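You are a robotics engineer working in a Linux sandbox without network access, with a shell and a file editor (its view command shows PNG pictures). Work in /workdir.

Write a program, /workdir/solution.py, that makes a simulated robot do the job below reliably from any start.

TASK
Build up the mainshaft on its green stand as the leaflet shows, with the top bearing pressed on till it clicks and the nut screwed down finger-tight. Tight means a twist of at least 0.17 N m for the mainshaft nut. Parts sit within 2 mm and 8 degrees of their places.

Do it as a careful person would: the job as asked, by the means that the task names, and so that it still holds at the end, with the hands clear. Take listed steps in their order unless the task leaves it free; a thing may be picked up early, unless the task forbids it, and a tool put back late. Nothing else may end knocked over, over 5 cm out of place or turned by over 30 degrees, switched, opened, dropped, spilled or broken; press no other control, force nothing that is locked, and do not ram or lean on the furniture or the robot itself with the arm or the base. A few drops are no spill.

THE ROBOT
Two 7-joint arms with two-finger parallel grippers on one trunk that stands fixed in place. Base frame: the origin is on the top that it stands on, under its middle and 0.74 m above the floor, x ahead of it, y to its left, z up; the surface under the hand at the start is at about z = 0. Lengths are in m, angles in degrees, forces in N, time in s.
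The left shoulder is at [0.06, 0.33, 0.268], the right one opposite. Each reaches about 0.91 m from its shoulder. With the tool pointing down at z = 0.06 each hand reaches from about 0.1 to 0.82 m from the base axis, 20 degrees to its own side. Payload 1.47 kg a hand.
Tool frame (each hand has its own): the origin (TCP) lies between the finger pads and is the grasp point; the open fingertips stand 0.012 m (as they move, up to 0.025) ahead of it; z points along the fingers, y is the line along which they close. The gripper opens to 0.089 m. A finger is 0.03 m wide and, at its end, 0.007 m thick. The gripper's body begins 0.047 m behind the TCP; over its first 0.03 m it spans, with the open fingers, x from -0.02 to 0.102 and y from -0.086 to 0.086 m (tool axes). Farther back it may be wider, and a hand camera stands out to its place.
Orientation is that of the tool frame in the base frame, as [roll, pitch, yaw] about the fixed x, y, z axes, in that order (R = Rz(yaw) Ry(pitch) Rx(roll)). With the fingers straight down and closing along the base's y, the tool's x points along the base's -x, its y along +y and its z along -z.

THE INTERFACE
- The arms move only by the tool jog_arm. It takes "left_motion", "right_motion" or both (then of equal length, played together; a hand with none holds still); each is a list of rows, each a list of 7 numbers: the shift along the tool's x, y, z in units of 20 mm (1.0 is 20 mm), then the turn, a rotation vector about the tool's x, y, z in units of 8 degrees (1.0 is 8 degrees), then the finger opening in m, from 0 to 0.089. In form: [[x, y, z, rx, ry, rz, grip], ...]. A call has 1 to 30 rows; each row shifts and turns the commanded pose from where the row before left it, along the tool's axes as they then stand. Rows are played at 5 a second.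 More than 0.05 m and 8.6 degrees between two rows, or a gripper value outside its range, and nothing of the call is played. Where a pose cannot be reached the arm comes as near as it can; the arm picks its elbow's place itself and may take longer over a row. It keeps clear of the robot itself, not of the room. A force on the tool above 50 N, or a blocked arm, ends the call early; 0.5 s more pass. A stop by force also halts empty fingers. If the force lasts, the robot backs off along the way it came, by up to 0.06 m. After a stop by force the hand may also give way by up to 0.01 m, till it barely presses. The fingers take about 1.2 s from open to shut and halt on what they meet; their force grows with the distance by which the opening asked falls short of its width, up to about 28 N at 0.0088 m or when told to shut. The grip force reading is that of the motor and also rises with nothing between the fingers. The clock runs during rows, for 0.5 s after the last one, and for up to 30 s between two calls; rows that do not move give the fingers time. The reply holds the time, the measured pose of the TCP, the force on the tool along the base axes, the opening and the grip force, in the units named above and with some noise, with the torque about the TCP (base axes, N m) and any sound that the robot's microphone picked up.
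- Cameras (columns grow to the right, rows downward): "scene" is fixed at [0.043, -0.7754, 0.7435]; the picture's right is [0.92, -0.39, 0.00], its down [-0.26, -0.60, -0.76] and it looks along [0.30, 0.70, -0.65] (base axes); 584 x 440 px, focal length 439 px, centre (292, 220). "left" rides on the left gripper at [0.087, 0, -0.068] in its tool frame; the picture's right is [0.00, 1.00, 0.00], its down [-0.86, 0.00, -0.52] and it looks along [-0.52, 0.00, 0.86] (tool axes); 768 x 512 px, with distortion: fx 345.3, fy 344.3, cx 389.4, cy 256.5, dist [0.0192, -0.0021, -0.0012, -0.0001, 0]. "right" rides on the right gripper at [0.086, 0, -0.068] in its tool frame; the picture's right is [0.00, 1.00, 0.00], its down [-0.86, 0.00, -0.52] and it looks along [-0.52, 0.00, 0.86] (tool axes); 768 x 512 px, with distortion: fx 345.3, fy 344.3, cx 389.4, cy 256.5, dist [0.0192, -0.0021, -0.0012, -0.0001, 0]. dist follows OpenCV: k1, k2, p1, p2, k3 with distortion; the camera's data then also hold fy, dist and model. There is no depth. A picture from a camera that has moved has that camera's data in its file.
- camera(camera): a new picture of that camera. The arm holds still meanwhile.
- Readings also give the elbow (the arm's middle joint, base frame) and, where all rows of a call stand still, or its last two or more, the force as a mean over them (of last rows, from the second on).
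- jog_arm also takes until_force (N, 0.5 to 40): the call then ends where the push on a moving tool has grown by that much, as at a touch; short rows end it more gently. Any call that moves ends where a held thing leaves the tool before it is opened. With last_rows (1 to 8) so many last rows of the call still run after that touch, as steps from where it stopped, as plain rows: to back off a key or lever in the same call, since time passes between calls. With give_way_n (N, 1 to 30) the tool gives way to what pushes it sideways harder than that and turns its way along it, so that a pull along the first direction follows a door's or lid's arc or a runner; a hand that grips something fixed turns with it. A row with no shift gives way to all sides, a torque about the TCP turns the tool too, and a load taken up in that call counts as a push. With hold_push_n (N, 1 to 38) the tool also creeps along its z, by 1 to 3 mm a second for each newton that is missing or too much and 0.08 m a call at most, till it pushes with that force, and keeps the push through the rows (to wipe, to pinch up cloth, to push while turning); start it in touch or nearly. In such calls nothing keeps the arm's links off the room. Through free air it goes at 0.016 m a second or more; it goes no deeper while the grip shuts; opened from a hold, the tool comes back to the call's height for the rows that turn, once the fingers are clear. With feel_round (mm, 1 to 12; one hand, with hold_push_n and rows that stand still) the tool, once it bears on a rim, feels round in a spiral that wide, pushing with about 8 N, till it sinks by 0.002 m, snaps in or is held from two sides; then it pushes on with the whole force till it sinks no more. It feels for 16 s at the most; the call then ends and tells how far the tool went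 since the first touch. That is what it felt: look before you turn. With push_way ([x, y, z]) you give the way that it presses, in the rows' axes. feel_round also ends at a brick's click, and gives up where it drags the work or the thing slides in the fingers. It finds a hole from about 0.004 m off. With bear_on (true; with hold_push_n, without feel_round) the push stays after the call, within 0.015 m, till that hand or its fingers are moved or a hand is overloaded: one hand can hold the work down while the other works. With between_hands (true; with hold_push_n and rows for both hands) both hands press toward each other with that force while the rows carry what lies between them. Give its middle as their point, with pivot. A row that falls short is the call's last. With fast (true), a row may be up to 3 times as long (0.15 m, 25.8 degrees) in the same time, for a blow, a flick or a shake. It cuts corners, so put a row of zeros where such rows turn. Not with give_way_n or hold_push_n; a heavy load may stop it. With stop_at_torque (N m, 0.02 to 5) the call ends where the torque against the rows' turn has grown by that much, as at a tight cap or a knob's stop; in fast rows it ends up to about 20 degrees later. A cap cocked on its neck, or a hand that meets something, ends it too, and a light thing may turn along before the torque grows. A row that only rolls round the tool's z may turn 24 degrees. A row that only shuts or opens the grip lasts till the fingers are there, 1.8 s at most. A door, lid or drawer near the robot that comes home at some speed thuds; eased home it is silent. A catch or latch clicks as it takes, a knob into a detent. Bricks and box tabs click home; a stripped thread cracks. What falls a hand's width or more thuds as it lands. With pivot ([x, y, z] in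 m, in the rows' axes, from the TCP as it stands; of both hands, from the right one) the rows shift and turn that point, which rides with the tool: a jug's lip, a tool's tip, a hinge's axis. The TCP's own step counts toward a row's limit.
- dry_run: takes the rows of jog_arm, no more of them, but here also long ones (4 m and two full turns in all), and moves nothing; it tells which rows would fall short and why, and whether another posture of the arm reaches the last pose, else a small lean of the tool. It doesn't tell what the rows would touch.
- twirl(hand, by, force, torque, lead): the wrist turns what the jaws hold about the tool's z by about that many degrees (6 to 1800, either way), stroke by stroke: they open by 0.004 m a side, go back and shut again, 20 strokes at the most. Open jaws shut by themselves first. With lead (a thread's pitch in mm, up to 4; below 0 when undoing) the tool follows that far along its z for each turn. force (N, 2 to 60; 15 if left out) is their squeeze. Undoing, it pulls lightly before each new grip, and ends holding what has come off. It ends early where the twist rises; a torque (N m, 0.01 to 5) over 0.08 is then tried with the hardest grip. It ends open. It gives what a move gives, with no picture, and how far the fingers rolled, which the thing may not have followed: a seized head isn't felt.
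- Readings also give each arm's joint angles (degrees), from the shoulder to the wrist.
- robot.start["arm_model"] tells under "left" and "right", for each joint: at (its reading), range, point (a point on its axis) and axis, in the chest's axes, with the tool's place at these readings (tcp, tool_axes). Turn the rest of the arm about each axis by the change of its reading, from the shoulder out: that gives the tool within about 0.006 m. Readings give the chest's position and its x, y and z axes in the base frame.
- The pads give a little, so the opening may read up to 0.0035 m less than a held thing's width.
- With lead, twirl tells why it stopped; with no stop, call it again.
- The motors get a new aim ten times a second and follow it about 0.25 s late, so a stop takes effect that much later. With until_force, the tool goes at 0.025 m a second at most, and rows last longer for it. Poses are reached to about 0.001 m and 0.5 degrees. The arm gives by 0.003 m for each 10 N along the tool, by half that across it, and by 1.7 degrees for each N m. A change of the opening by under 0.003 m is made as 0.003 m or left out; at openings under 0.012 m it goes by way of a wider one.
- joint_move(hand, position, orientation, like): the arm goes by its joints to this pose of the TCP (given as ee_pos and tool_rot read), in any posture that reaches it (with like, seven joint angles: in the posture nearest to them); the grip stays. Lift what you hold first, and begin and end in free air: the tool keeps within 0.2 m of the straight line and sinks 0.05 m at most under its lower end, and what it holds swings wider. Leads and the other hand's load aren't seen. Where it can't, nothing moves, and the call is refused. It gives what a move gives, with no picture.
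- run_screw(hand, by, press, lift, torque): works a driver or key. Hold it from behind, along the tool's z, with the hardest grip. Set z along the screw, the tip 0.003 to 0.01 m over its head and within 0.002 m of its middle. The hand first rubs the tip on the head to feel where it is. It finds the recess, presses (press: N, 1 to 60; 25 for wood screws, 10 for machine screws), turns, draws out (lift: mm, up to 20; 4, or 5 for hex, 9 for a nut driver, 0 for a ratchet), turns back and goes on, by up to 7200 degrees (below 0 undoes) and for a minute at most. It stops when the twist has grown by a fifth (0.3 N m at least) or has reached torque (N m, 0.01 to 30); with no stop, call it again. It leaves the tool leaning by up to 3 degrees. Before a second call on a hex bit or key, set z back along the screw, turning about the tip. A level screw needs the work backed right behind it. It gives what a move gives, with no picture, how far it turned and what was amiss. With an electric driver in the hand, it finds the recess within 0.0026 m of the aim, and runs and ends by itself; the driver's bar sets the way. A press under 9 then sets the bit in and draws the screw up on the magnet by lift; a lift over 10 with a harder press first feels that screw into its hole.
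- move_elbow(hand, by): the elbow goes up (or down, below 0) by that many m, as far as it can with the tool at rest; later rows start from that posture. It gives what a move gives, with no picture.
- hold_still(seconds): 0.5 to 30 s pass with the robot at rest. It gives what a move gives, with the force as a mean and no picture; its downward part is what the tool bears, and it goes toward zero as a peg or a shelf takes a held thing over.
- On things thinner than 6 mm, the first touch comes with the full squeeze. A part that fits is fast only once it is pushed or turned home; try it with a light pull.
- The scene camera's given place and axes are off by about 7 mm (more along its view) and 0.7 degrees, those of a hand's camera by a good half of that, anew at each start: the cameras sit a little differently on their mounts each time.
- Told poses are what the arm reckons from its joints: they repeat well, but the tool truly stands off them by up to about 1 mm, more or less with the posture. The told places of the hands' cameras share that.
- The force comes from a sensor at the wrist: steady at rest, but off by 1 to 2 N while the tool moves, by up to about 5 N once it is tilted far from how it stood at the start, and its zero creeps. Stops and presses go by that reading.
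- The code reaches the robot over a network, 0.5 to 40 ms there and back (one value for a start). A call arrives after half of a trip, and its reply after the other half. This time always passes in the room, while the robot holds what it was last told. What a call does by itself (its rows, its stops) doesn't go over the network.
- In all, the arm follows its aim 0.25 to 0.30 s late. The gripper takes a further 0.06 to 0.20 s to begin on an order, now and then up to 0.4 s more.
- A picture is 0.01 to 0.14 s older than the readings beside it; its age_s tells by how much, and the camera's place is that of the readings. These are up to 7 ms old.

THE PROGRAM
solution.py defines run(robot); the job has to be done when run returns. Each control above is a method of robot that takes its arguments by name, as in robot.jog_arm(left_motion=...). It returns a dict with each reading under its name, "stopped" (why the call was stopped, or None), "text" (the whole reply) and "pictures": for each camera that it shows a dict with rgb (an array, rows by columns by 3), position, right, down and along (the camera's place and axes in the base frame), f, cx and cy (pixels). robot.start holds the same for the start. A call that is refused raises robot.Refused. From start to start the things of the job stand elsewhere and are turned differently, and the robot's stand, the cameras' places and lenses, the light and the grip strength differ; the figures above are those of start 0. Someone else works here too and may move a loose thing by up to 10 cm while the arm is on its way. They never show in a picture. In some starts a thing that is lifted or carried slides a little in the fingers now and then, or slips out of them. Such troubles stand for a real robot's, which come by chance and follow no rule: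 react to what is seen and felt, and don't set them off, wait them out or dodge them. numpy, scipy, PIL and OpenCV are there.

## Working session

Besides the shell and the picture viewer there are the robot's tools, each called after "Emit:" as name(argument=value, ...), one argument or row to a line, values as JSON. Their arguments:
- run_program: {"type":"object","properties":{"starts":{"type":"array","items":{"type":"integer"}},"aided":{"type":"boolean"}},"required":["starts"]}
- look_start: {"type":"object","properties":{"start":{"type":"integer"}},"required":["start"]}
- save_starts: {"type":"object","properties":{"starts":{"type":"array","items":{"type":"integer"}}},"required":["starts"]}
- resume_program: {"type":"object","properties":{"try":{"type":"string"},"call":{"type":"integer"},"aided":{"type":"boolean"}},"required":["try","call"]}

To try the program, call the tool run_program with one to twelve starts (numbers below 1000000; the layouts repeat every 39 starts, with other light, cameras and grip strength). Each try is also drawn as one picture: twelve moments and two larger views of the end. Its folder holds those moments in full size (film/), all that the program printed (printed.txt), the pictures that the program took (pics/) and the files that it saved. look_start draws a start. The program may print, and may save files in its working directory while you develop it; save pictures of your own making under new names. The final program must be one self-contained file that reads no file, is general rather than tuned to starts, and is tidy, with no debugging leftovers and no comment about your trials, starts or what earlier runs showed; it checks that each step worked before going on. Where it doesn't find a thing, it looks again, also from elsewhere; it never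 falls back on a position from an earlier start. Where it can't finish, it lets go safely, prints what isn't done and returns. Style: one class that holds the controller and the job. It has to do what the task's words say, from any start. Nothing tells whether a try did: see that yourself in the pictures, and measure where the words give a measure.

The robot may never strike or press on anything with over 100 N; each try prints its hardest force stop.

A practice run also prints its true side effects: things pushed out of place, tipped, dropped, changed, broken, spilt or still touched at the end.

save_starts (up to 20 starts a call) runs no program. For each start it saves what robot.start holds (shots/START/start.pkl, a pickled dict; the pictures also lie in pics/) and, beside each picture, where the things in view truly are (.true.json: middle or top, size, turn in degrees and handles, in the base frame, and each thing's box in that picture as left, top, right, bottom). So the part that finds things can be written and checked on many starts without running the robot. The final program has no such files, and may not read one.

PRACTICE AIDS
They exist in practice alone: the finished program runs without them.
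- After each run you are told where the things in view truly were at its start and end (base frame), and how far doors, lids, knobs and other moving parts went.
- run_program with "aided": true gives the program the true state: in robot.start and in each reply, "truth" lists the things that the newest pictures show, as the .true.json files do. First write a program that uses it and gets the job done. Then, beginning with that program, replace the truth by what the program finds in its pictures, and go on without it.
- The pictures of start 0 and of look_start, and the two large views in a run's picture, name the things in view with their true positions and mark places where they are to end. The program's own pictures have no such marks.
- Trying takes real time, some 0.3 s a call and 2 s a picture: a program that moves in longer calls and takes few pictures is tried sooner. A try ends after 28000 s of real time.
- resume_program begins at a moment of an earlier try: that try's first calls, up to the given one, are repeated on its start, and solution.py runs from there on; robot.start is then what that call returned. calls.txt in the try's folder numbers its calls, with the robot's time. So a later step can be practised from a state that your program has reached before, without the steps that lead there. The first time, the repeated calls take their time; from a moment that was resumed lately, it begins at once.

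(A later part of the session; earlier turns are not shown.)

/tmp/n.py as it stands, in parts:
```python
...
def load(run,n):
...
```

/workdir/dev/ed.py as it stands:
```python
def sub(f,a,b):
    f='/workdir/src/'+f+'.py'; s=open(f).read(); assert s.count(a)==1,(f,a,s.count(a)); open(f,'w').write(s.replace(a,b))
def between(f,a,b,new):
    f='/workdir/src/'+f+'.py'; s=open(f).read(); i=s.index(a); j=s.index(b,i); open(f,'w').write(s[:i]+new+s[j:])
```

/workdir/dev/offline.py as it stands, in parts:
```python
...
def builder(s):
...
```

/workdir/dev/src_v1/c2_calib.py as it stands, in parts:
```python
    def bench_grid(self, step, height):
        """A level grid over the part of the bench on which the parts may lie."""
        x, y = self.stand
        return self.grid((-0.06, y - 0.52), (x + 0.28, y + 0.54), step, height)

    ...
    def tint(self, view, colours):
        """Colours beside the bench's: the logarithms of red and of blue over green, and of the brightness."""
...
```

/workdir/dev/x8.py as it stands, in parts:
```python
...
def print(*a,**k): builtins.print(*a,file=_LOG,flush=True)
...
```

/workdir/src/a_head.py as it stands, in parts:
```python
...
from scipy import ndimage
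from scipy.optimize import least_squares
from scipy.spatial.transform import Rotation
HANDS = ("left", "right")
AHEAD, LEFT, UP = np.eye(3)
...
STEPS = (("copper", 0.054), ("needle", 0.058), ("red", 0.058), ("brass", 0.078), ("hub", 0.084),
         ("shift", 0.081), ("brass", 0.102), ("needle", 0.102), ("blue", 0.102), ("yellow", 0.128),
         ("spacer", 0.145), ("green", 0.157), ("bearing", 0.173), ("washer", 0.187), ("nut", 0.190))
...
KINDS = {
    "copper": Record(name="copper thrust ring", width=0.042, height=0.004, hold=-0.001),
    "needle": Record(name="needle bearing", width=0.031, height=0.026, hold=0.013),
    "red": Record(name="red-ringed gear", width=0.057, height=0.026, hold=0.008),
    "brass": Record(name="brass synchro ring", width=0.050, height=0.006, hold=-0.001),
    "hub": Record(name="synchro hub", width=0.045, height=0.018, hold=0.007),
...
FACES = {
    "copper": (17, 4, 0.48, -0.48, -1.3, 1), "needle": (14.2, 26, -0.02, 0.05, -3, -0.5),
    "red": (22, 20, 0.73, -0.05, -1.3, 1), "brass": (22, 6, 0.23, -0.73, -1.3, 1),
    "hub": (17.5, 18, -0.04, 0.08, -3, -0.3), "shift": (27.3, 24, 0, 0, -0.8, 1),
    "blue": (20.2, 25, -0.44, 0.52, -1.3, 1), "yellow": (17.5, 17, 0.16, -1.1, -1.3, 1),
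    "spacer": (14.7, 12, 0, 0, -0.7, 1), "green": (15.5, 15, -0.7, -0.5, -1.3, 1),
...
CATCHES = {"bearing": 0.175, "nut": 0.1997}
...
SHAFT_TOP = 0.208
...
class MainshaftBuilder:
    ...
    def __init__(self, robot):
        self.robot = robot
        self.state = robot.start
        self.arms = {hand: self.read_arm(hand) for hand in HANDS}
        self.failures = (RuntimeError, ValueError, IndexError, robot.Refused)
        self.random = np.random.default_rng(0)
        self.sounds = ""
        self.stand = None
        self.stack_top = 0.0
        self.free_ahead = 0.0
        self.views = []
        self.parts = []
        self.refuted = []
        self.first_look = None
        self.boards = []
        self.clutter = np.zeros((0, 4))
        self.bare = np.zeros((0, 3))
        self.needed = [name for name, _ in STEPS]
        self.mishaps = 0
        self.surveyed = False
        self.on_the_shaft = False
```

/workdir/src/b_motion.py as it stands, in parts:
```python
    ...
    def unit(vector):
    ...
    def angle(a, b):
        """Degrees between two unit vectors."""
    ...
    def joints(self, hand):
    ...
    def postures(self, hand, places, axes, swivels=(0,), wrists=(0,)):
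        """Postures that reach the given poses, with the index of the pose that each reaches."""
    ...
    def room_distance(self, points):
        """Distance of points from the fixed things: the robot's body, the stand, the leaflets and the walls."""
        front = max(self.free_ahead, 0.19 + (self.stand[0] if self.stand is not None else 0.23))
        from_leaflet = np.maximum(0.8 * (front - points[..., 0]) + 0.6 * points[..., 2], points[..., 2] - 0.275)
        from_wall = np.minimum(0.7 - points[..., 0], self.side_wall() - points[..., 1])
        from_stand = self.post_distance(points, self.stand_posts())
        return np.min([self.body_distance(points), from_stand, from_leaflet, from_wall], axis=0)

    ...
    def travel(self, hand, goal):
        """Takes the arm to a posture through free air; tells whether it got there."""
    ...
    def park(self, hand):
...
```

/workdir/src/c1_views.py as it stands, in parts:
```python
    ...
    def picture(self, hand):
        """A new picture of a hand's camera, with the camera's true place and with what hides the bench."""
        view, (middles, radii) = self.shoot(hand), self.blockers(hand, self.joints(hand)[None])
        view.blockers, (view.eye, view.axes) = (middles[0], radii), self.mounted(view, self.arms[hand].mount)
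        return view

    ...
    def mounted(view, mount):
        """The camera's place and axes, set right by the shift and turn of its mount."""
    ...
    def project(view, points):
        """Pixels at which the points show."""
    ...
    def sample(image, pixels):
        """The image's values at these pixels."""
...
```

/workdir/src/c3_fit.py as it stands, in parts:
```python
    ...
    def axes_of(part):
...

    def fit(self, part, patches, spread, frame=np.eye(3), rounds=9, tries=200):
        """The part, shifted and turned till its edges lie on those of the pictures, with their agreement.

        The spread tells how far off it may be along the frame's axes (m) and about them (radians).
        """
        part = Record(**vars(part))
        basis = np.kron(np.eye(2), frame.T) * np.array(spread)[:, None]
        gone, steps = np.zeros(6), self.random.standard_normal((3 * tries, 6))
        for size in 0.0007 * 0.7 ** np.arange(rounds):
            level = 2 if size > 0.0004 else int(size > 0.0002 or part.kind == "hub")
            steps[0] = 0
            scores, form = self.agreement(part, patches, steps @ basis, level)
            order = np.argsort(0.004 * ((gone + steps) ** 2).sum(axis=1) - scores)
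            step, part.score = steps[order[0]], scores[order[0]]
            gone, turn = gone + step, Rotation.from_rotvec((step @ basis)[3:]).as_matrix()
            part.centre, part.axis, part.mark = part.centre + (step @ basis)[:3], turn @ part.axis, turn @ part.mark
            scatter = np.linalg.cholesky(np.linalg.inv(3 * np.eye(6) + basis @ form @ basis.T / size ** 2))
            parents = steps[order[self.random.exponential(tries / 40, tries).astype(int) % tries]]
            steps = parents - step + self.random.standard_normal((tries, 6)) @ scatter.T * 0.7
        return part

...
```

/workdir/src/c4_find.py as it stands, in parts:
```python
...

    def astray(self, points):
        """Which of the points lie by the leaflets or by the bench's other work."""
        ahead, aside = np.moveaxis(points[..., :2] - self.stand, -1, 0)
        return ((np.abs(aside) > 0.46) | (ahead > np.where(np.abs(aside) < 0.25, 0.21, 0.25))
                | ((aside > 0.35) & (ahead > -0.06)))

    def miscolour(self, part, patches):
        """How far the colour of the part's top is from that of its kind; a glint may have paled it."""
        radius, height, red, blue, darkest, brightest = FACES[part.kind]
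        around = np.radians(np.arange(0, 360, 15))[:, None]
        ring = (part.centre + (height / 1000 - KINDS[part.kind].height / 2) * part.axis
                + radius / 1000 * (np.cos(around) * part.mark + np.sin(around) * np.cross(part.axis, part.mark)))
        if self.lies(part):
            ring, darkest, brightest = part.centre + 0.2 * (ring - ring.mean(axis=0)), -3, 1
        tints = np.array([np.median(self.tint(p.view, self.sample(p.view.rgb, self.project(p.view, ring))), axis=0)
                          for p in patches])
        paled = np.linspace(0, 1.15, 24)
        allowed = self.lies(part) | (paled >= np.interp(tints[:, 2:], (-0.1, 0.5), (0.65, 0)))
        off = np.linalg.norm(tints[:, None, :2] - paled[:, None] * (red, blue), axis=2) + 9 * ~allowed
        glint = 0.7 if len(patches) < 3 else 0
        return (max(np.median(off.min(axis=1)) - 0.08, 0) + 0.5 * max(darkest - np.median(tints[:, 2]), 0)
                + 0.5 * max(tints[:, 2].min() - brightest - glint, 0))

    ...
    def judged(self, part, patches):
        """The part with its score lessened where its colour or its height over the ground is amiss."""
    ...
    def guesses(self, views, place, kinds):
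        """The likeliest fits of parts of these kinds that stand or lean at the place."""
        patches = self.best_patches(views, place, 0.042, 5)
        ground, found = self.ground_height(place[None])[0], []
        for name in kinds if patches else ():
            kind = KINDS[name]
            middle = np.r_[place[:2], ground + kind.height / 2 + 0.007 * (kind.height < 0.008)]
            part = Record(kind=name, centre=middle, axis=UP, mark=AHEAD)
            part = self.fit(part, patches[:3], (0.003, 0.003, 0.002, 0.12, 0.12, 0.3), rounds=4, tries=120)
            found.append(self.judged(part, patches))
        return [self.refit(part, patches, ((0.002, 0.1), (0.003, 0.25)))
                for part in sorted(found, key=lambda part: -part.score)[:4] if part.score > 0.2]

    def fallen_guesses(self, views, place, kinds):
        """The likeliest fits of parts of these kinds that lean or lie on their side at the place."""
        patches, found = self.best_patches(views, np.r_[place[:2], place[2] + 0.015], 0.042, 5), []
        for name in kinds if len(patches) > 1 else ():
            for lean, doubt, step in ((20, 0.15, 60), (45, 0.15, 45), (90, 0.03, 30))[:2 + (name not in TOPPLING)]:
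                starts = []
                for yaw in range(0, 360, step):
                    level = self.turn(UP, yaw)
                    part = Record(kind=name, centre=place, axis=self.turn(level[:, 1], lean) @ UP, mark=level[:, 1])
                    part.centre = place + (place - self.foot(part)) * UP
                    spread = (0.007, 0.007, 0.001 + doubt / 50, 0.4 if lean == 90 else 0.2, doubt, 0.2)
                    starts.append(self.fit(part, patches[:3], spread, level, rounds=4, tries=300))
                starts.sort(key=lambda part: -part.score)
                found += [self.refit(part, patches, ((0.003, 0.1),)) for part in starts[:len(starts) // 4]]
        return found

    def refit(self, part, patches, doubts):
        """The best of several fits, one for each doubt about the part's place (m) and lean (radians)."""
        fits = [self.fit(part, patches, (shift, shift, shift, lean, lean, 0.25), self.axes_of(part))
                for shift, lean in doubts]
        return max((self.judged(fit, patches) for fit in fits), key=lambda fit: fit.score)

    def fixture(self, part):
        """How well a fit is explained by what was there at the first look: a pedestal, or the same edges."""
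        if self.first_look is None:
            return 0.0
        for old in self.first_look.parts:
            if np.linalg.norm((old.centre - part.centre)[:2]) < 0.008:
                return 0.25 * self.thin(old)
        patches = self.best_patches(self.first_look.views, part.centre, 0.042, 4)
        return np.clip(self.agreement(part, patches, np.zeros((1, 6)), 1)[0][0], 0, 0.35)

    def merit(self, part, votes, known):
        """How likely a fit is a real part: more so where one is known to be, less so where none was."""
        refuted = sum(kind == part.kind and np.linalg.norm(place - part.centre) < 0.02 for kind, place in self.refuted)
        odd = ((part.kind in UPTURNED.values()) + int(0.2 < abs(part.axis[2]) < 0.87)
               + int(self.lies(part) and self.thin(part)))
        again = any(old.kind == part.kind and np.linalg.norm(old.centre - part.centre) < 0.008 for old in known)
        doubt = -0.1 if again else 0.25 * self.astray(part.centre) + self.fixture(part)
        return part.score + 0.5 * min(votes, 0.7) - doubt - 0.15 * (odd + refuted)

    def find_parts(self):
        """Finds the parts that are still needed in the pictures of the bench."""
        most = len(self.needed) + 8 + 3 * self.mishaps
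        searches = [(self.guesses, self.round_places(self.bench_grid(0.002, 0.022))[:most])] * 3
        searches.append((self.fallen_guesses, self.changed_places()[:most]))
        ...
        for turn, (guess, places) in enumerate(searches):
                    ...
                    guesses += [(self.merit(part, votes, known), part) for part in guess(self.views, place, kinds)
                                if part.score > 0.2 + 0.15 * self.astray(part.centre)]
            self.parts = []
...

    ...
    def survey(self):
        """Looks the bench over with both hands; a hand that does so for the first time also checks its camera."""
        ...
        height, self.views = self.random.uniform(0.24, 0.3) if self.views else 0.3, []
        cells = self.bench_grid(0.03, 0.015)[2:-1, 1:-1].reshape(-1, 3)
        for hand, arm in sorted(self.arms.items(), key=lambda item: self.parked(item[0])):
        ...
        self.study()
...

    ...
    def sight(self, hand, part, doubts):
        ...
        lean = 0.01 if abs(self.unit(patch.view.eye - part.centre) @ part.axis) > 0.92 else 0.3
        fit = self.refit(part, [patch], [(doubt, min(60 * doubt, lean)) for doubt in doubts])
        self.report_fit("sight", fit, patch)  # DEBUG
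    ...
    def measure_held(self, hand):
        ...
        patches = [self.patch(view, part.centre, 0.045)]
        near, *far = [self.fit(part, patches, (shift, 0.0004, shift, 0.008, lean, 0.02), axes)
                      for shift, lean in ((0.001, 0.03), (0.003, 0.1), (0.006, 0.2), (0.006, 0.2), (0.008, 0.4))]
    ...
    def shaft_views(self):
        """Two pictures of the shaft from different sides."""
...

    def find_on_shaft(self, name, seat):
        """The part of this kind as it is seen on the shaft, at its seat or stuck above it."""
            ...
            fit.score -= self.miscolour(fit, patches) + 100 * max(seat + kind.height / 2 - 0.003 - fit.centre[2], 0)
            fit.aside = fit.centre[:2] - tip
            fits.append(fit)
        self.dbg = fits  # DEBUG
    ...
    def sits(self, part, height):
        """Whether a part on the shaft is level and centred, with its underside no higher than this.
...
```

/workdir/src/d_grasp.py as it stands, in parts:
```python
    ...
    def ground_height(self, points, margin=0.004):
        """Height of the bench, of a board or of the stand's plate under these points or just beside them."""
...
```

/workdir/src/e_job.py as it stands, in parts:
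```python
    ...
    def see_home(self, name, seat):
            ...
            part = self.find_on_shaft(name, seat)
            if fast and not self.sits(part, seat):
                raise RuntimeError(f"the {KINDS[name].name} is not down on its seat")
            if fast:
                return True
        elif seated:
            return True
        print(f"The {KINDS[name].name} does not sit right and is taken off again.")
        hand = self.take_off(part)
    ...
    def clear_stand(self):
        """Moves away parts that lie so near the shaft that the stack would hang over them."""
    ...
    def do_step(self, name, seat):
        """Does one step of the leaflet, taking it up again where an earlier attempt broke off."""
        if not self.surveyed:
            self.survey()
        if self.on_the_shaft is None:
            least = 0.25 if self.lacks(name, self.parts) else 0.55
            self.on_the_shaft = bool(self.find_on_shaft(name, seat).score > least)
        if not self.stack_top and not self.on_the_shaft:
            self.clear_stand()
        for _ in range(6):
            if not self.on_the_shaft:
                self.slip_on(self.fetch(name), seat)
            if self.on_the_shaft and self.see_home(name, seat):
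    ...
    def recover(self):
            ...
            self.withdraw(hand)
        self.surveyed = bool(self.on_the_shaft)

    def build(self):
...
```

```bash
cd /workdir; grep -n -A42 "^== red" runs/052_start1141/log.txt | head -48 | cut -c1-330; echo; grep -B4 -A5 "not where it was seen" runs/052_start1151/log.txt runs/052_start1146/log.txt -h | cut -c1-260;  grep -m1 -B4 -A5 "not where it was seen" runs/052_start1111/log.txt | cut -c1-260
```

```text
40:== red 214.7
41-plan left 45 0 0.018 0.49 [   1.   13.   -0.  118.    0.   64. -134.]
42-  #10 sight red [482.5 319.   18.3] tilt 15 score 1.00
43-  #11 sight red [486.4 318.4  17.5] tilt 13 score 0.95
44-  closed l 489.2 318.1 34.7  F [0.0, 0.4, 0.2] 0.01 w 0.0449 0.2 
45-The grip on the red-ringed gear did not hold.
46-plan left 315 0 0.018 0.44 [  1.  12.  -0. 120.   1.  61. 136.]
47-  #12 sight red [491.2 312.7  21.8] tilt 14 score -0.32
48-Mishap: the red-ringed gear is not where it was seen.
49:== red 243.6
50-survey 19 views 311.4 {'left': (True, array([ 0.3,  2.2,  3.4,  3.8, -7.1, -0.2])), 'right': (True, array([ 3.1,  2.4,  2.2, -4.8, -8.3,  3. ]))} 2 boards
51-  blue 336 -45 22 t0 0.94; washer 346 342 19 t0 0.88; brass 326 -154 20 t0 0.87; bearing 68 -121 7 t0 0.86; yellow 196 63 8 t0 0.79; nut 281 303 15 t0 0.78; brass 255 176 20 t0 0.76; green 376 39 8 t0 0.76; spacer 177 264 6 t0 0.76; needle 453 87 15 t8 0.68; shift 371 245 21 t0 0.65; hub 75 -215 9 t0 0.54; red 580 310 30 t81 
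52-  study 30s
53-plan left 236.8601662380244 -42 0.018 2.99 [ 46.  14. -28. 128. -56.  42. 119.]
54-  #13 sight red [585.9 303.4  28.7] tilt 69 score 0.38
55-plan left 236.307767613219 -42 0.018 3.4 [ 16.  14.   4. 126. -62.  48. 123.]
56-  #14 sight red [578.3 296.1  24.5] tilt 33 score 0.06
57-Mishap: the red-ringed gear is not where it was seen.
58:== red 356.5
59-survey 22 views 438.4 {'left': (True, array([ 0.3,  2.2,  3.4,  3.8, -7.1, -0.2])), 'right': (True, array([ 3.1,  2.4,  2.2, -4.8, -8.3,  3. ]))} 2 boards
60-  bearing 68 -121 7 t0 0.95; washer 346 342 19 t0 0.93; blue 335 -45 22 t0 0.92; nut 282 303 16 t0 0.83; yellow 196 62 8 t0 0.83; brass 325 -154 20 t0 0.82; brass 255 176 20 t0 0.82; shift 371 243 21 t0 0.75; green 376 38 8 t0 0.72; needle 451 83 13 t0 0.70; spacer 178 264 6 t0 0.67; hub 75 -215 9 t0 0.53; red 444 -238 29 t86
61-  study 26s
62-refused right [-14.1 -19.1 -16.7 155.3  25.2  18.2 -55.3] [ 69. -11. -30. 175.  52. -35. -22.]
63-jogged [ 85.8 -13.4 -46.8 174.   56.1 -38.2 -27.5] None
64-plan right 183.38620710617292 -42 0.018 2.34 [ 69. -11. -30. 175.  52. -35. -22.]
65-  #15 sight red [ 434.8 -238.9   29.6] tilt 97 score 0.26
66-Mishap: the red-ringed gear is not where it was seen.
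67:== red 480.3
68-survey 22 views 564.3 {'left': (True, array([ 0.3,  2.2,  3.4,  3.8, -7.1, -0.2])), 'right': (True, array([ 3.1,  2.4,  2.2, -4.8, -8.3,  3. ]))} 2 boards
69-  bearing 67 -122 7 t0 0.97; washer 346 342 19 t0 0.94; brass 326 -154 20 t0 0.87; nut 281 302 16 t0 0.82; needle 451 83 13 t0 0.82; blue 336 -45 22 t0 0.80; yellow 194 61 8 t0 0.80; brass 254 176 20 t0 0.76; shift 371 243 21 t0 0.76; spacer 177 264 6 t0 0.70; green 374 38 8 t0 0.67; hub 75 -215 9 t0 0.55
70-  study 28s
71-Mishap: the red-ringed gear was not found.
72:== red 564.3
73-survey 18 views 648.8 {'left': (True, array([ 0.3,  2.2,  3.4,  3.8, -7.1, -0.2])), 'right': (True, array([ 3.1,  2.4,  2.2, -4.8, -8.3,  3. ]))} 2 boards
74-  blue 336 -45 22 t0 0.97; washer 346 342 19 t0 0.91; brass 326 -154 20 t0 0.90; brass 254 176 20 t0 0.89; bearing 68 -121 7 t0 0.87; yellow 196 62 8 t0 0.80; nut 281 302 16 t0 0.79; shift 371 243 21 t0 0.78; green 376 39 8 t0 0.75; needle 451 83 13 t0 0.71; spacer 179 266 11 t18 0.67; hub 75 -215 9 t0 0.50; red 573 304 13 t0
75-  study 15s
76-plan left 210 0 0.018 0.46 [  3.  17.   0. 116.  -0.  47.  33.]
77-  #16 sight red [573.9 303.3  13. ] tilt 1 score 0.76
78-  #17 sight red [574.5 303.3  13.9] tilt 2 score 0.75
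79-  closed l 573.8 303.3 29.6  F [0.1, 0.6, 0.5] -0.01 w 0.0564 27.7 
80-  #18 held red [279.5  48.  260.5] tilt 0 score 0.67
81-     held [ 0.   0.  16.6] -> [ 1.1 -0.  17.8] pitch -0.1 -> 0.3
82-  gauge 9.12 l 274.4 57.8 222.1 TOUCH F [0.4, -0.5, -2.3] 0.0 w 0.0564 27.8 
83-  gauge -7.70 l 282.4 43.0 221.1 TOUCH F [-0.1, 0.4, -2.2] 0.0 w 0.0564 28.3 
84-    GAUGE red left shift 0.71 play 8.41/7.90
85-  gauge 7.69 l 271.4 46.7 222.6 TOUCH F [1.0, 0.9, -2.5] 0.0 w 0.0564 28.3 
86-  gauge -8.84 l 286.1 54.3 221.2 TOUCH F [0.0, -0.2, -2.5] 0.01 w 0.0564 27.9 
87-    GAUGE red left shift -0.58 play 8.27/7.90

== blue 681.3
plan right 270 0 0.018 0.03 [ 72. -27.   0. 162.  -0.  45. -18.]
  #45 sight blue [147.2 -56.6  13.7] tilt 0 score 1.05
  #46 sight blue [142.8 -53.1  12.1] tilt 2 score -0.21
Mishap: the blue-ringed gear is not where it was seen.
== blue 688.6
survey 19 views 747.0 {'left': (True, array([-1. ,  0.3, -6. ,  0.9, -1.5,  0.2])), 'right': (True, array([ 2.7, -1.5, -2.5,  5.7, -2.9, -6.9]))} 2 boards
  yellow 130 205 8 t0 0.96; blue 74 -122 12 t0 0.98; washer 324 289 19 t0 0.88; spacer 379 306 15 t0 0.86; bearing 146 -181 7 t0 0.83; nut 246 315 15 t0 0.81; green 233 -328 16 t0 0.75
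  study 9s
plan left 60 0 0.018 0.51 [ 88.   6.  -0. 130.  -0.  44. -32.]
--
  closed r 158.2 -80.5 26.0  F [0.3, 0.1, 0.3] 0.0 w 0.0352 0.0 ['head pan, tilt: [-20.7, 66.8]']
The grip on the mainshaft bearing did not hold.
plan right 270 0 0.018 0.13 [ 68. -30.   0. 166.  -0.  43. -22.]
  #67 sight bearing [154.7 -74.2   8.2] tilt 13 score 0.09
Mishap: the mainshaft bearing is not where it was seen.
== bearing 1030.5
survey 18 views 1095.0 {'left': (True, array([-1.5,  0.1,  1.8, -4. , -7.1, -3.2])), 'right': (True, array([ 2. ,  1.1, -0.4, -4.5,  9.2, -5.6]))} 2 boards
  washer 326 191 19 t0 0.90; nut 440 201 15 t0 0.87; bearing 111 -5 7 t0 0.75
  study 7s
plan left 165 8 0.018 0.86 [ 78. -10.  -1. 150.  10.  45.  55.]
== blue 901.4
plan left 240 15 0.018 1.52 [ 89.  13.  -4. 124.  18.  31. 131.]
  #48 sight blue [  77.3 -212.1   13.7] tilt 0 score 0.96
  #49 sight blue [  70.9 -212.4   17.2] tilt 20 score 0.21
Mishap: the blue-ringed gear is not where it was seen.
== blue 918.7
survey 18 views 972.1 {'left': (True, array([ 0.9,  1.6,  1.1, -8. , -5.5,  0.8])), 'right': (True, array([-1.9, -0.7,  0.3,  9.9, -3.4, -3.1]))} 2 boards
  bearing 240 -445 7 t0 1.07; green 409 -297 14 t21 0.96; washer 283 237 19 t0 0.94; nut 348 -59 8 t9 0.93; yellow 99 139 8 t0 0.89; blue 52 -158 12 t0 0.98; spacer 130 -71 9 t10 0.68
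  study 8s
plan left 225 15 0.018 1.08 [ 91.   6.  -4. 133.  22.  33. 115.]
```

```bash
cd /workdir; grep -B32 -A12 "could not be picked" runs/052_start1131/log.txt | cut -c1-140; echo; grep -B26 -A3 "could not be picked" runs/052_start1141/log.txt | cut -c1-140
```

```text
  closed r 309.2 -258.8 35.0  F [0.8, 0.8, -0.7] -0.02 w 0.0468 27.7 
  #73 held bearing [278.3   0.2 262.1] tilt 0 score 1.02
     held [ 0.4  0.  19. ] -> [-0.2  0.  18.9] pitch 0.0 -> 0.2
  gauge 1.80 r 277.5 -0.0 217.0 TOUCH F [0.8, 0.6, -1.7] -0.01 w 0.0468 28.1 
  gauge -3.90 r 283.2 -0.2 216.6 TOUCH F [-0.2, 0.4, -1.3] -0.02 w 0.0468 28.2 
    GAUGE bearing right shift -1.05 play 2.85/2.20
  gauge 2.55 r 280.4 -2.9 216.9 TOUCH F [0.6, 0.7, -1.9] -0.02 w 0.0468 28.7 
  gauge -3.15 r 280.2 2.8 216.7 TOUCH F [1.0, 0.0, -1.5] -0.01 w 0.0468 28.3 
    GAUGE bearing right shift -0.30 play 2.85/2.20
     PEEK bearing r off [0. 0. 0.] tool xy [0. 0.] tilt 0 yaw 29.0
  lower 171.0 -> 174.8 r 280.3 0.3 200.7 TOUCH F [0.5, -0.1, -0.2] -0.02 w 0.0468 27.8 
  #74 on shaft 1.4 0.8/0.84 bearing [279.3  -0.4 181.4] tilt 0 score 0.84
  #75 on shaft 1.4 0.8/0.84 bearing [279.3  -0.4 181.4] tilt 0 score 0.84
  on bearing r 279.2 0.6 213.5 TOUCH F [0.4, -0.6, 1.0] -0.01 w 0.0231 0.2 
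   ['heard: snap'] 1392.8
  pressed r 281.0 1.3 212.0  F [-1.7, -8.2, 26.4] 0.03 w 0.0237 2.5 ['heard: snap']
  #76 on shaft 0.0 0.7/0.84 bearing [279.4  -0.5 180. ] tilt 1 score 0.84
  #77 on shaft 0.0 0.7/0.84 bearing [279.4  -0.5 180. ] tilt 1 score 0.84
== washer 1399.8
plan left 210 0 0.018 0.06 [  8. -31.   0. 164.   0.  47.  38.]
  #78 sight washer [326.9 288.3   9.7] tilt 3 score 0.82
  #79 sight washer [327.6 288.5  12.4] tilt 2 score 0.80
plan left 195 0 0.018 0.58 [  9. -31.   0. 165.   0.  45.  24.]
  #80 sight washer [331.6 290.6  19.1] tilt 2 score 0.90
plan left 210 0 0.018 0.06 [  8. -31.   0. 164.   0.  47.  38.]
  #81 sight washer [326.5 287.9   8.4] tilt 3 score 0.83
  #82 sight washer [329.4 289.7  15.8] tilt 1 score 0.83
plan left 210 0 0.018 0.06 [  8. -31.   0. 164.   0.  47.  38.]
  #83 sight washer [327.  288.2   9.8] tilt 2 score 0.84
  #84 sight washer [327.8 288.4  12.7] tilt 3 score 0.80
plan left 195 0 0.018 0.58 [  9. -31.   0. 165.   0.  45.  24.]
  #85 sight washer [332.2 291.   20.2] tilt 3 score 0.88
Mishap: the lock washer could not be picked up.
== washer 1422.1
survey 18 views 1479.3 {'left': (True, array([  1.2,  -4.1,   6. ,  -8. , -12.2,   6.5])), 'right': (True, array([-0.6, -0.4,  2.1, -3.7,  3
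  nut 82 229 6 t0 0.87; washer 332 291 19 t0 0.85
  study 7s
plan left 120 0 0.018 0.31 [  8. -31.   0. 164.   0.  47. -52.]
  #86 sight washer [331.3 290.6  18.4] tilt 1 score 0.89
  #87 sight washer [331.4 290.6  18.8] tilt 1 score 0.90
  closed l 331.9 290.4 40.6  F [0.0, -0.1, 0.6] -0.02 w 0.0304 28.0 
   ['heard: thud'] 1503.5
DROPPED washer [  1.7   4.1 282.4]
Mishap: the lock washer slipped out of the fingers.
== washer 1505.8

  #24 on shaft 0.2 1.5/0.73 brass [278.7  50.8  81.2] tilt 3 score 0.73
  #25 on shaft 0.2 1.5/0.73 brass [278.7  50.8  81.2] tilt 3 score 0.73
== hub 765.0
plan left 240 15 0.018 1.58 [ 90.  15.  -4. 124.  18.  31. 131.]
  #26 sight hub [  74.5 -215.3    9.5] tilt 3 score 0.58
  #27 sight hub [  74.4 -214.6   10.2] tilt 2 score 0.66
  closed l 73.7 -215.5 31.2  F [0.1, 0.2, 0.4] -0.02 w 0.0449 28.0 
   ['heard: thud'] 787.7
DROPPED hub [ -78.  -185.8  222.6]
Mishap: the synchro hub slipped out of the fingers.
== hub 790.0
survey 20 views 868.3 {'left': (True, array([ 0.3,  2.2,  3.4,  3.8, -7.1, -0.2])), 'right': (True, array([ 3.1,  2.4,  2.2, -4.8, -8.3,  3.
  bearing 68 -121 7 t0 1.04; blue 336 -45 22 t0 0.98; washer 345 343 19 t0 0.90; yellow 196 62 8 t0 0.80; brass 255 176 20 t0 0.74; shift 37
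  study 21s
plan left 240 15 0.018 1.09 [ 82.  14.  -4. 124.  20.  32. 122.]
  #28 sight hub [ 142.1 -197.2   11.5] tilt 22 score 0.59
plan right 195 0 0.018 0.4 [ 60. -29.   0. 162.  -1.  69.  45.]
  #29 sight hub [ 146.  -196.6   12.3] tilt 24 score 0.58
plan right 180 0 0.018 0.19 [ 46. -28.  -1. 162.   7.  69.  42.]
  #30 sight hub [ 148.3 -199.1   11.6] tilt 24 score 0.41
  #31 sight hub [ 147.6 -198.7   11.7] tilt 5 score 0.56
plan left 255 15 0.018 1.13 [ 83.  12.  -4. 127.  16.  28. 141.]
  #32 sight hub [ 141.  -196.9   11.6] tilt 22 score 0.58
plan right 285 0 0.018 0.16 [ 62. -29.   0. 162.  -2.  69. -42.]
  #33 sight hub [ 141.3 -187.7   16.8] tilt 22 score 0.43
  #34 sight hub [ 142.  -189.    16.5] tilt 6 score 0.40
Mishap: the synchro hub could not be picked up.
== hub 940.1
survey 20 views 999.8 {'left': (True, array([ 0.3,  2.2,  3.4,  3.8, -7.1, -0.2])), 'right': (True, array([ 3.1,  2.4,  2.2, -4.8, -8.3,  3.
  washer 346 342 19 t0 0.99; nut 281 302 16 t0 0.94; blue 336 -45 22 t0 0.91; brass 255 176 20 t0 0.84; shift 371 243 21 t0 0.84; yellow 196
```

```bash
cd /workdir; python dev/fits.py 052_start1131:78,79,80,81,82,86 052_start1141:28,29,30,31,33,34 052_start1131:88,89,90,91 052_start1141:13,16
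```

```text
(no output)
```

View /workdir/m.png

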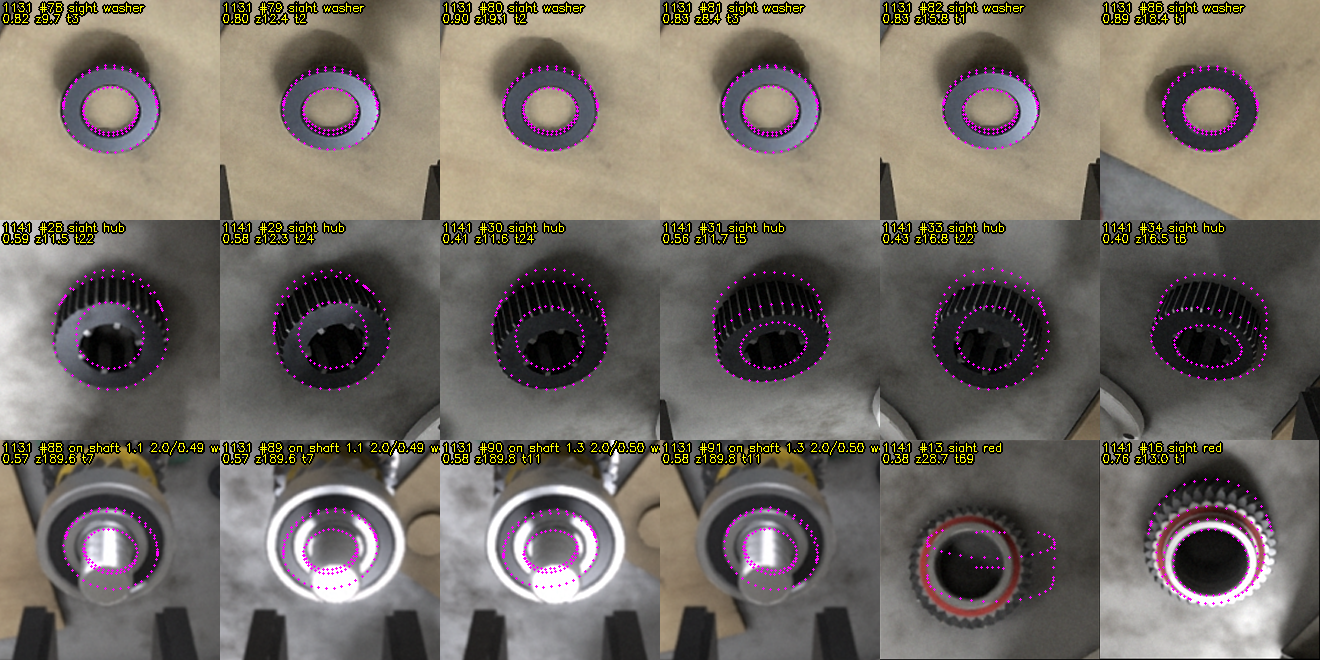

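```bash
cd /workdir; cat > /tmp/q.py <<'EOF'
import sys,os; sys.path.insert(0,'/tmp'); sys.path.insert(0,'/workdir/dev')
from ck import *
from multiprocessing import Pool
cv2.setNumThreads(1)
def pairs(d):
    """(step index reached, two views) for each successful look at the shaft"""
    L=pickle.load(open(d+'/log.pkl','rb'))
    S=pickle.load(open(d+'/sv0.pkl','rb')) if os.path.exists(d+'/sv0.pkl') else L['surveys'][0]
    F=[f for f in L['fits'] if f[0].startswith('on shaft')]; out={}
    for a,c in zip(F[::2],F[1::2]):
        if a[0]!=c[0]: break
        f=Record(**a[1]); h=KINDS[f.kind].height
        for k,(n,seat) in enumerate(STEPS):
            if n==f.kind and abs(f.centre[2]-h/2-seat)<0.003 and np.linalg.norm(f.aside)<0.003: out[k]=(f,[Record(**a[2]),Record(**c[2])])
    return S,out
def setup(d):
    b=builder(int(d.split('start')[-1])); S,P=pairs(d); b.stand=S['stand']
    for h,a in S['arms'].items(): vars(b.arms[h]).update(a)
    return b,P
def one(d):
    try: b,P=setup(d)
    except Exception as e: return None
    row={}
    for k in range(1,15):
        for tag,j in (('on',k),('off',k-1)):
            if j in P and k in KS:
                f,V=P[j]; b.arms[V[0].hand].tip=f.centre[:2]-f.aside; b.shaft_views=lambda V=V:V
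                g=b.find_on_shaft(*STEPS[k])
                radius,height=FACES[g.kind][:2]; ar=np.radians(np.arange(0,360,15))[:,None]
                ring=g.centre+(height/1000-KINDS[g.kind].height/2)*g.axis+radius/1000*(np.cos(ar)*g.mark+np.sin(ar)*np.cross(g.axis,g.mark))
                t=[np.median(b.tint(v,b.sample(v.rgb,b.project(v,ring))),axis=0) for v in V]
                row[k,tag]=(g.score,min(x[2] for x in t),max(x[2] for x in t),np.mean([x[1]-x[0] for x in t]),b.sits(g,CATCHES.get(g.kind,STEPS[k][1])))
    return d,row
KS=eval(sys.argv[1]) if __name__=='__main__' else []
if __name__=='__main__':
    D=[os.path.dirname(f) for f in sorted(glob.glob('/workdir/runs/*/log.pkl'))]; D=[d for d in D if int(d.split('/')[-1][:3])>=30][-int(sys.argv[2]):]
    with Pool(2) as Q: R=[r for r in Q.map(one,D) if r and r[1]]
    np.set_printoptions(precision=2,suppress=True,linewidth=200)
    for k in KS:
        for tag in ('on','off'):
            A=np.array([r[k,tag] for d,r in R if (k,tag) in r],float)
            if len(A): print('%-8s %-3s'%(STEPS[k][0],tag),len(A),'score',np.percentile(A[:,0],[0,10,50,90,100]),'dark',np.percentile(A[:,1],[0,10,50,90,100]),'light',np.percentile(A[:,2],[0,50,100]),'blue',np.percentile(A[:,3],[0,10,50,90,100]),'sits %.2f'%A[:,4].mean())
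    pickle.dump(R,open('/tmp/q.pkl','wb'))
EOF
ls runs/*/log.pkl | wc -l; time python /tmp/q.py "[13]" 200
```

```text
109multiprocessing.pool.RemoteTraceback: 
"""
Traceback (most recent call last):
  File "/tmp/q.py", line 28, in one
    g=b.find_on_shaft(*STEPS[k])
  File "src", line 1201, in find_on_shaft
AttributeError: 'MainshaftBuilder' object has no attribute 'report_fit'
"""

The above exception was the direct cause of the following exception:

Traceback (most recent call last):
  File "/tmp/q.py", line 37, in <module>
    with Pool(2) as Q: R=[r for r in Q.map(one,D) if r and r[1]]
                                     ~~~~~^^^^^^^
AttributeError: 'MainshaftBuilder' object has no attribute 'report_fit'

real	0m1.622s
user	0m1.786s
sys	0m0.895s
```

```bash
cd /workdir; sed -i "s/    b=builder(int(d.split('start')\[-1\])); S,P=pairs(d)/    b=builder(int(d.split('start')[-1])); b.report_fit=lambda *a:None; S,P=pairs(d)/" /tmp/q.py; time python /tmp/q.py "[13]" 200;  time python /tmp/q.py "[1,2,3,4,5,6,7,8,9,10,11,12,14]" 36
```

```text
washer   on  47 score [0.46 0.49 0.54 0.59 0.6 ] dark [-1.51 -1.44 -1.28 -0.78 -0.08] light [-1.26 -0.58  0.34] blue [-0.03  0.05  0.09  0.11  0.12] sits 1.00
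washer   off 49 score [0.4  0.44 0.48 0.53 0.57] dark [-0.61 -0.5  -0.38 -0.21  0.02] light [-0.49  0.08  0.59] blue [-0.03 -0.02  0.    0.02  0.03] sits 0.86
needle   on  15 score [0.57 0.59 0.66 0.69 0.7 ] dark [-1.48 -1.45 -1.24 -1.07 -0.94] light [-1.29 -0.94 -0.74] blue [-0.05 -0.03 -0.02  0.02  0.03] sits 1.00
needle   off 15 score [0.29 0.3  0.34 0.37 0.4 ] dark [-0.78 -0.77 -0.67 -0.57 -0.53] light [-0.73 -0.57 -0.45] blue [-0.21 -0.2  -0.16 -0.13 -0.11] sits 0.07
red      on  15 score [0.76 0.78 0.83 0.89 0.92] dark [-1.09 -1.   -0.68 -0.58 -0.57] light [-1.01 -0.64 -0.51] blue [-0.8  -0.8  -0.75 -0.68 -0.65] sits 1.00
red      off 15 score [-0.21 -0.19 -0.11 -0.02  0.02] dark [-1.01 -0.89 -0.75 -0.65 -0.62] light [-0.78 -0.59 -0.41] blue [-0.54 -0.26 -0.14 -0.09 -0.07] sits 0.20
brass    on  15 score [0.72 0.75 0.8  0.88 0.91] dark [-0.68 -0.62 -0.53 -0.45 -0.38] light [-0.48 -0.18  0.09] blue [-0.97 -0.95 -0.91 -0.88 -0.75] sits 1.00
brass    off 15 score [0.24 0.24 0.26 0.34 0.36] dark [-1.   -0.84 -0.58 -0.51 -0.49] light [-0.88 -0.55 -0.44] blue [-0.53 -0.49 -0.41 -0.31 -0.27] sits 0.87
hub      on  14 score [0.39 0.39 0.42 0.44 0.46] dark [-1.26 -1.25 -1.09 -0.94 -0.88] light [-0.9  -0.67 -0.57] blue [0.08 0.09 0.09 0.1  0.1 ] sits 1.00
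hub      off 15 score [0.31 0.32 0.4  0.42 0.43] dark [-0.75 -0.72 -0.66 -0.56 -0.53] light [-0.65 -0.61 -0.38] blue [-0.14 -0.1  -0.07 -0.05 -0.04] sits 0.67
shift    on  15 score [0.59 0.62 0.65 0.69 0.72] dark [-0.38 -0.37 -0.31 -0.14 -0.07] light [-0.27 -0.06  0.35] blue [-0.02 -0.02 -0.01  0.01  0.01] sits 1.00
shift    off 14 score [0.15 0.16 0.2  0.24 0.26] dark [-0.91 -0.79 -0.7  -0.51 -0.48] light [-0.68 -0.47 -0.34] blue [-0.1  -0.09 -0.08 -0.03 -0.03] sits 0.29
brass    on  15 score [0.68 0.75 0.79 0.85 0.86] dark [-0.78 -0.66 -0.5  -0.39 -0.29] light [-0.56 -0.29  0.24] blue [-1.   -0.98 -0.94 -0.83 -0.76] sits 1.00
brass    off 15 score [0.   0.01 0.05 0.11 0.14] dark [-0.59 -0.55 -0.46 -0.35 -0.3 ] light [-0.52 -0.15  0.31] blue [-0.03 -0.02 -0.01  0.01  0.01] sits 0.00
needle   on  15 score [0.44 0.45 0.51 0.55 0.56] dark [-1.32 -1.27 -1.14 -0.93 -0.8 ] light [-1.21 -0.78 -0.5 ] blue [-0.11 -0.08 -0.03  0.    0.02] sits 1.00
needle   off 15 score [0.27 0.28 0.32 0.37 0.52] dark [-1.2  -1.01 -0.73 -0.27 -0.12] light [-0.93 -0.54 -0.01] blue [-0.21 -0.19 -0.15 -0.07 -0.02] sits 0.53
blue     on  15 score [0.88 0.92 0.96 1.   1.02] dark [-0.81 -0.62 -0.46 -0.37 -0.37] light [-0.63 -0.39 -0.26] blue [0.83 0.83 0.88 0.91 0.91] sits 1.00
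blue     off 15 score [-0.23 -0.19 -0.16 -0.08  0.11] dark [-0.73 -0.71 -0.59 -0.41 -0.29] light [-0.57 -0.44  0.22] blue [-0.23 -0.16 -0.1  -0.08 -0.02] sits 0.27
yellow   on  15 score [0.84 0.87 0.91 0.92 0.93] dark [-0.59 -0.5  -0.33 -0.26 -0.12] light [-0.4  -0.24 -0.08] blue [-1.17 -1.11 -1.05 -0.97 -0.94] sits 1.00
yellow   off 15 score [-0.48 -0.41 -0.36 -0.3  -0.22] dark [-0.79 -0.72 -0.29 -0.08 -0.02] light [-0.51  0.01  0.26] blue [-0.17 -0.16 -0.03  0.13  0.14] sits 0.27
spacer   on  14 score [0.77 0.78 0.81 0.84 0.85] dark [-0.5  -0.46 -0.27 -0.19 -0.12] light [-0.34 -0.16  0.1 ] blue [-0.02 -0.01  0.    0.01  0.02] sits 1.00
spacer   off 15 score [0.28 0.3  0.33 0.45 0.52] dark [-0.71 -0.68 -0.55 -0.43 -0.31] light [-0.53 -0.37 -0.22] blue [-0.28 -0.28 -0.17 -0.12 -0.11] sits 0.20
green    on  14 score [0.76 0.77 0.8  0.84 0.84] dark [-0.78 -0.5  -0.44 -0.36 -0.34] light [-0.61 -0.35 -0.06] blue [0.15 0.16 0.16 0.18 0.19] sits 1.00
green    off 14 score [-0.43 -0.38 -0.29 -0.25 -0.21] dark [-0.58 -0.42 -0.22 -0.09 -0.06] light [-0.43 -0.02  0.25] blue [-0.17 -0.16 -0.07 -0.01 -0.01] sits 0.14
bearing  on  14 score [0.74 0.75 0.78 0.82 0.84] dark [-1.35 -1.32 -1.15 -0.73 -0.66] light [-0.74 -0.56  0.04] blue [0.   0.01 0.02 0.02 0.03] sits 1.00
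bearing  off 14 score [0.15 0.17 0.19 0.23 0.24] dark [-0.71 -0.53 -0.34 -0.26 -0.23] light [-0.26 -0.04  0.15] blue [-0.09 -0.08 -0.05 -0.01 -0.01] sits 1.00
nut      on  13 score [0.21 0.58 0.62 0.65 0.65] dark [-0.54 -0.48 -0.37 -0.18 -0.13] light [0.16 0.39 0.61] blue [-0.03 -0.02  0.01  0.02  0.02] sits 1.00
nut      off 13 score [0.16 0.21 0.23 0.25 0.27] dark [-0.56 -0.51 -0.42 -0.28 -0.19] light [-0.46 -0.15  0.21] blue [-0.02 -0.01  0.01  0.02  0.03] sits 0.92
real	0m12.511s
user	0m20.480s
sys	0m2.815s

real	2m28.198s
user	4m45.892s
sys	0m1.099s
```

```bash
cd /workdir; python - <<'EOF'
import sys; sys.path.insert(0,'dev')
from ed import *
# --- shaft change test
sub('c1_views','''        view.blockers, (view.eye, view.axes) = (middles[0], radii), self.mounted(view, self.arms[hand].mount)
''','''        view.posture, view.blockers = self.joints(hand), (middles[0], radii)
        view.eye, view.axes = self.mounted(view, self.arms[hand].mount)
''')
sub('c4_find','''    def find_on_shaft(self, name, seat):''','''    def has_landed(self, name, seat):
        """Whether a part is on the shaft that was not there after the last step, seen from the same postures."""
        hand, changes = self.last_look[0].hand, []
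        around = np.radians(np.arange(0, 360, 10))
        ring = self.arms[hand].tip + FACES[name][0] / 1000 * np.c_[np.cos(around), np.sin(around)]
        heights = np.arange(seat, SHAFT_TOP + 0.002, 0.003) + FACES[name][1] / 1000
        rings = np.array([np.c_[ring, np.full(len(ring), height)] for height in heights])
        self.park(HANDS[hand == "left"])
        for old in self.last_look:
            if self.travel(hand, old.posture):
                then, now = (np.log(self.sample(cv2.blur(view.rgb, (5, 5)), self.project(view, rings)) + 12.0)
                             - np.log(np.median(view.rgb) + 12) for view in (old, self.picture(hand)))
                changes.append(np.percentile(np.abs(now - then).max(axis=2), 65, axis=1))
        if not changes:
            raise RuntimeError("the shaft cannot be looked at")
        print("change", name, np.min(changes, axis=0).max().round(3), np.max(changes, axis=1).round(3).tolist())  # DEBUG
        return bool(np.min(changes, axis=0).max() > 0.15)

    def find_on_shaft(self, name, seat):''')
sub('c4_find','''            fit.aside = fit.centre[:2] - tip
''','''            fit.aside, fit.views = fit.centre[:2] - tip, views
''')
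between('e_job','''            if fast and not self.sits(part, seat):''','''        print(f"The {KINDS[name].name} does not sit right''','''            if fast and not self.sits(part, seat):
                raise RuntimeError(f"the {KINDS[name].name} is not down on its seat")
        if seated and (name not in CATCHES or fast):
            self.last_look = part.views
            return True
''')
between('e_job','''        if not self.surveyed:
            self.survey()
        if self.on_the_shaft is None:''','''        for _ in range(6):
            if not self.on_the_shaft:''','''        if self.on_the_shaft is None:
            self.on_the_shaft = self.has_landed(name, seat)
        if not self.surveyed and not self.on_the_shaft:
            self.survey()
        if not self.stack_top and not self.on_the_shaft:
            self.clear_stand()
            self.last_look = self.shaft_views()
''')
sub('e_job','''        self.surveyed = bool(self.on_the_shaft)
''','''        self.surveyed = False
''')
sub('a_head','''        self.first_look = None
''','''        self.first_look = None
        self.last_look = []
''')
# --- wider bench, capped leaflet plane
sub('c2_calib','(x + 0.28, y + 0.54)','(x + 0.35, y + 0.54)')
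sub('c4_find','self.bench_grid(0.03, 0.015)[2:-1, 1:-1]','self.bench_grid(0.03, 0.015)[2:-1 if self.mishaps > 1 else -3, 1:-1]')
sub('b_motion','''        front = max(self.free_ahead, 0.19 + (self.stand[0] if self.stand is not None else 0.23))
''','''        nearest = 0.19 + (self.stand[0] if self.stand is not None else 0.23)
        front = np.clip(self.free_ahead, nearest, nearest + np.where(points[..., 2] < 0.05, 0.2, 0.07))
''')
between('c4_find','    def astray(self, points):','    def miscolour','''    def astray(self, points):
        """How far astray the points are: 1 by the bench's other work or at the leaflets' foot, 2 beyond it."""
        ahead, aside = np.moveaxis(points[..., :2] - self.stand, -1, 0)
        busy = (np.abs(aside) > 0.46) | ((ahead > 0.21) & (np.abs(aside) < 0.25)) | ((ahead > -0.06) & (aside > 0.35))
        return np.where(ahead > 0.25, 2, busy)

''')
sub('c4_find','0.25 * self.astray(part.centre) + self.fixture(part)','0.25 * bool(self.astray(part.centre)) + self.fixture(part)')
sub('c4_find','0.2 + 0.15 * self.astray','0.2 + 0.17 * self.astray')
# --- refit: height prior and level version
sub('c3_fit','''    def fit(self, part, patches, spread, frame=np.eye(3), rounds=9, tries=200):''','''    def fit(self, part, patches, spread, along=np.eye(3), about=np.eye(3), rounds=9, tries=200):''')
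sub('c3_fit','''how far off it may be along the frame's axes (m) and about them (radians).''','''how far off it may be along three axes (m) and about three axes (radians).''')
sub('c3_fit','np.kron(np.eye(2), frame.T) * np.array','block_diag(along.T, about.T) * np.array')
sub('a_head','from scipy.optimize','from scipy.linalg import block_diag\nfrom scipy.optimize')
sub('c4_find','spread, level, rounds=4','spread, about=level, rounds=4')
sub('c4_find','0.008, lean, 0.02), axes)','0.008, lean, 0.02), axes, axes)')
sub('c4_find','((0.002, 0.1), (0.003, 0.25))','((0.002, 0.002, 0.1), (0.003, 0.003, 0.25))')
sub('c4_find','((0.003, 0.1),)','((0.003, 0.003, 0.1),)')
between('c4_find','    def refit(self','    def fixture','''    def refit(self, part, patches, doubts):
        """The best of several fits, one for each doubt about the part's place and height (m) and lean (radians).

        A part that seems to lean is also tried level, which is the likelier where the ground is even.
        """
        fits = [self.fit(part, patches, (shift, shift, rise, lean, lean, 0.25), about=self.axes_of(part))
                for shift, rise, lean in doubts]
        best = max((self.judged(fit, patches) for fit in fits), key=lambda fit: fit.score)
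        if not 7 < self.angle(best.axis, UP) < 35:
            return best
        level = Record(**{**vars(best), "axis": UP, "mark": self.unit(best.mark * (1, 1, 0))})
        level = self.judged(self.fit(level, patches, (0.003, 0.003, 0.002, 0.01, 0.01, 0.25)), patches)
        reach = KINDS[part.kind].width / 2
        even = self.ground_height(best.centre[None], reach) == self.ground_height(best.centre[None], -reach)
        return level if level.score > best.score - 0.08 * even[0] else best

''')
sub('c4_find','[(doubt, min(60 * doubt, lean)) for doubt in doubts]','[(doubt, 0.001, min(60 * doubt, lean)) for doubt in doubts]')
EOF
sed -n '/def see_home/,/def fetch/p' src/e_job.py
cat > /tmp/r.py <<'EOF'
import re,glob,numpy as np
rows=[]
for f in sorted(glob.glob('/workdir/runs/*/log.txt')):
    if int(f.split('/')[-2][:3])<30: continue
    P=[]; last=[]; first=None
    for l in open(f):
        if re.match(r'  [a-z ]+ -?\d+ -?\d+ -?\d+ t\d+ ',l):
            P=[(m[0],*map(float,m[1:])) for m in re.findall(r'([a-z][a-z ]*) (-?\d+) (-?\d+) (-?\d+) t(\d+) ([\d.]+)',l)]
        m=re.match(r'  #(\d+) sight ([a-z ]+) \[ *(-?[\d.]+) +(-?[\d.]+) +(-?[\d.]+) *\] tilt (\d+)',l)
        if m: last=(m[2],*map(float,m.groups()[2:]),m[1])
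        if l.startswith('  closed') and last:
            c=[p for p in P if p[0]==last[0] and np.hypot(p[1]-last[1],p[2]-last[2])<15]
            if c: rows.append((f.split('/')[-2],last[5],last[0],c[0][3],last[3],c[0][4],last[4]))
            last=[]
print(len(rows)); print([r for r in rows if abs(r[3]-r[4])>3.5])
EOF
python /tmp/r.py
```

```text
    def see_home(self, name, seat):
        """Makes sure that the part on the shaft has got to its seat; else takes it off and tries anew.

        A bearing that slides down to its seat but will not click there is upside down.
        """
        part = self.find_on_shaft(name, seat)
        seated = self.sits(part, CATCHES.get(name, seat))
        if seated and name in CATCHES:
            fast = self.press_bearing() if name == "bearing" else self.tighten_nut(part)
            part = self.find_on_shaft(name, seat)
            if fast and not self.sits(part, seat):
                raise RuntimeError(f"the {KINDS[name].name} is not down on its seat")
        if seated and (name not in CATCHES or fast):
            self.last_look = part.views
            return True
        print(f"The {KINDS[name].name} does not sit right and is taken off again.")
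        hand = self.take_off(part)
        if hand is not None:
            self.slip_on(self.turn_over(hand) if seated and name == "bearing" else hand, seat)
        return False

    # ------------------------------------------------------------------- the job

    def fetch(self, name):
1066
[('033_start142', '21', 'hub', 18.0, 14.4, 0.0, 1.0), ('033_start144', '3', 'spacer', 11.0, 6.6, 0.0, 18.0), ('033_start154', '71', 'needle', 9.0, 14.3, 0.0, 1.0), ('040_start169', '68', 'spacer', 19.0, 15.0, 10.0, 1.0), ('047_start1005', '20', 'washer', 19.0, 15.1, 0.0, 1.0), ('048_start1005', '5', 'washer', 19.0, 14.6, 0.0, 2.0), ('048_start1028', '18', 'needle', 16.0, 11.3, 14.0, 0.0), ('051_start1101', '43', 'shift', 22.0, 13.3, 22.0, 0.0), ('051_start1121', '96', 'washer', 10.0, 13.6, 0.0, 2.0), ('052_start1111', '23', 'hub', 32.0, 35.9, 90.0, 88.0), ('052_start1111', '64', 'spacer', 9.0, 5.4, 11.0, 1.0), ('052_start1131', '15', 'red upturned', 28.0, 21.1, 41.0, 40.0)]
```

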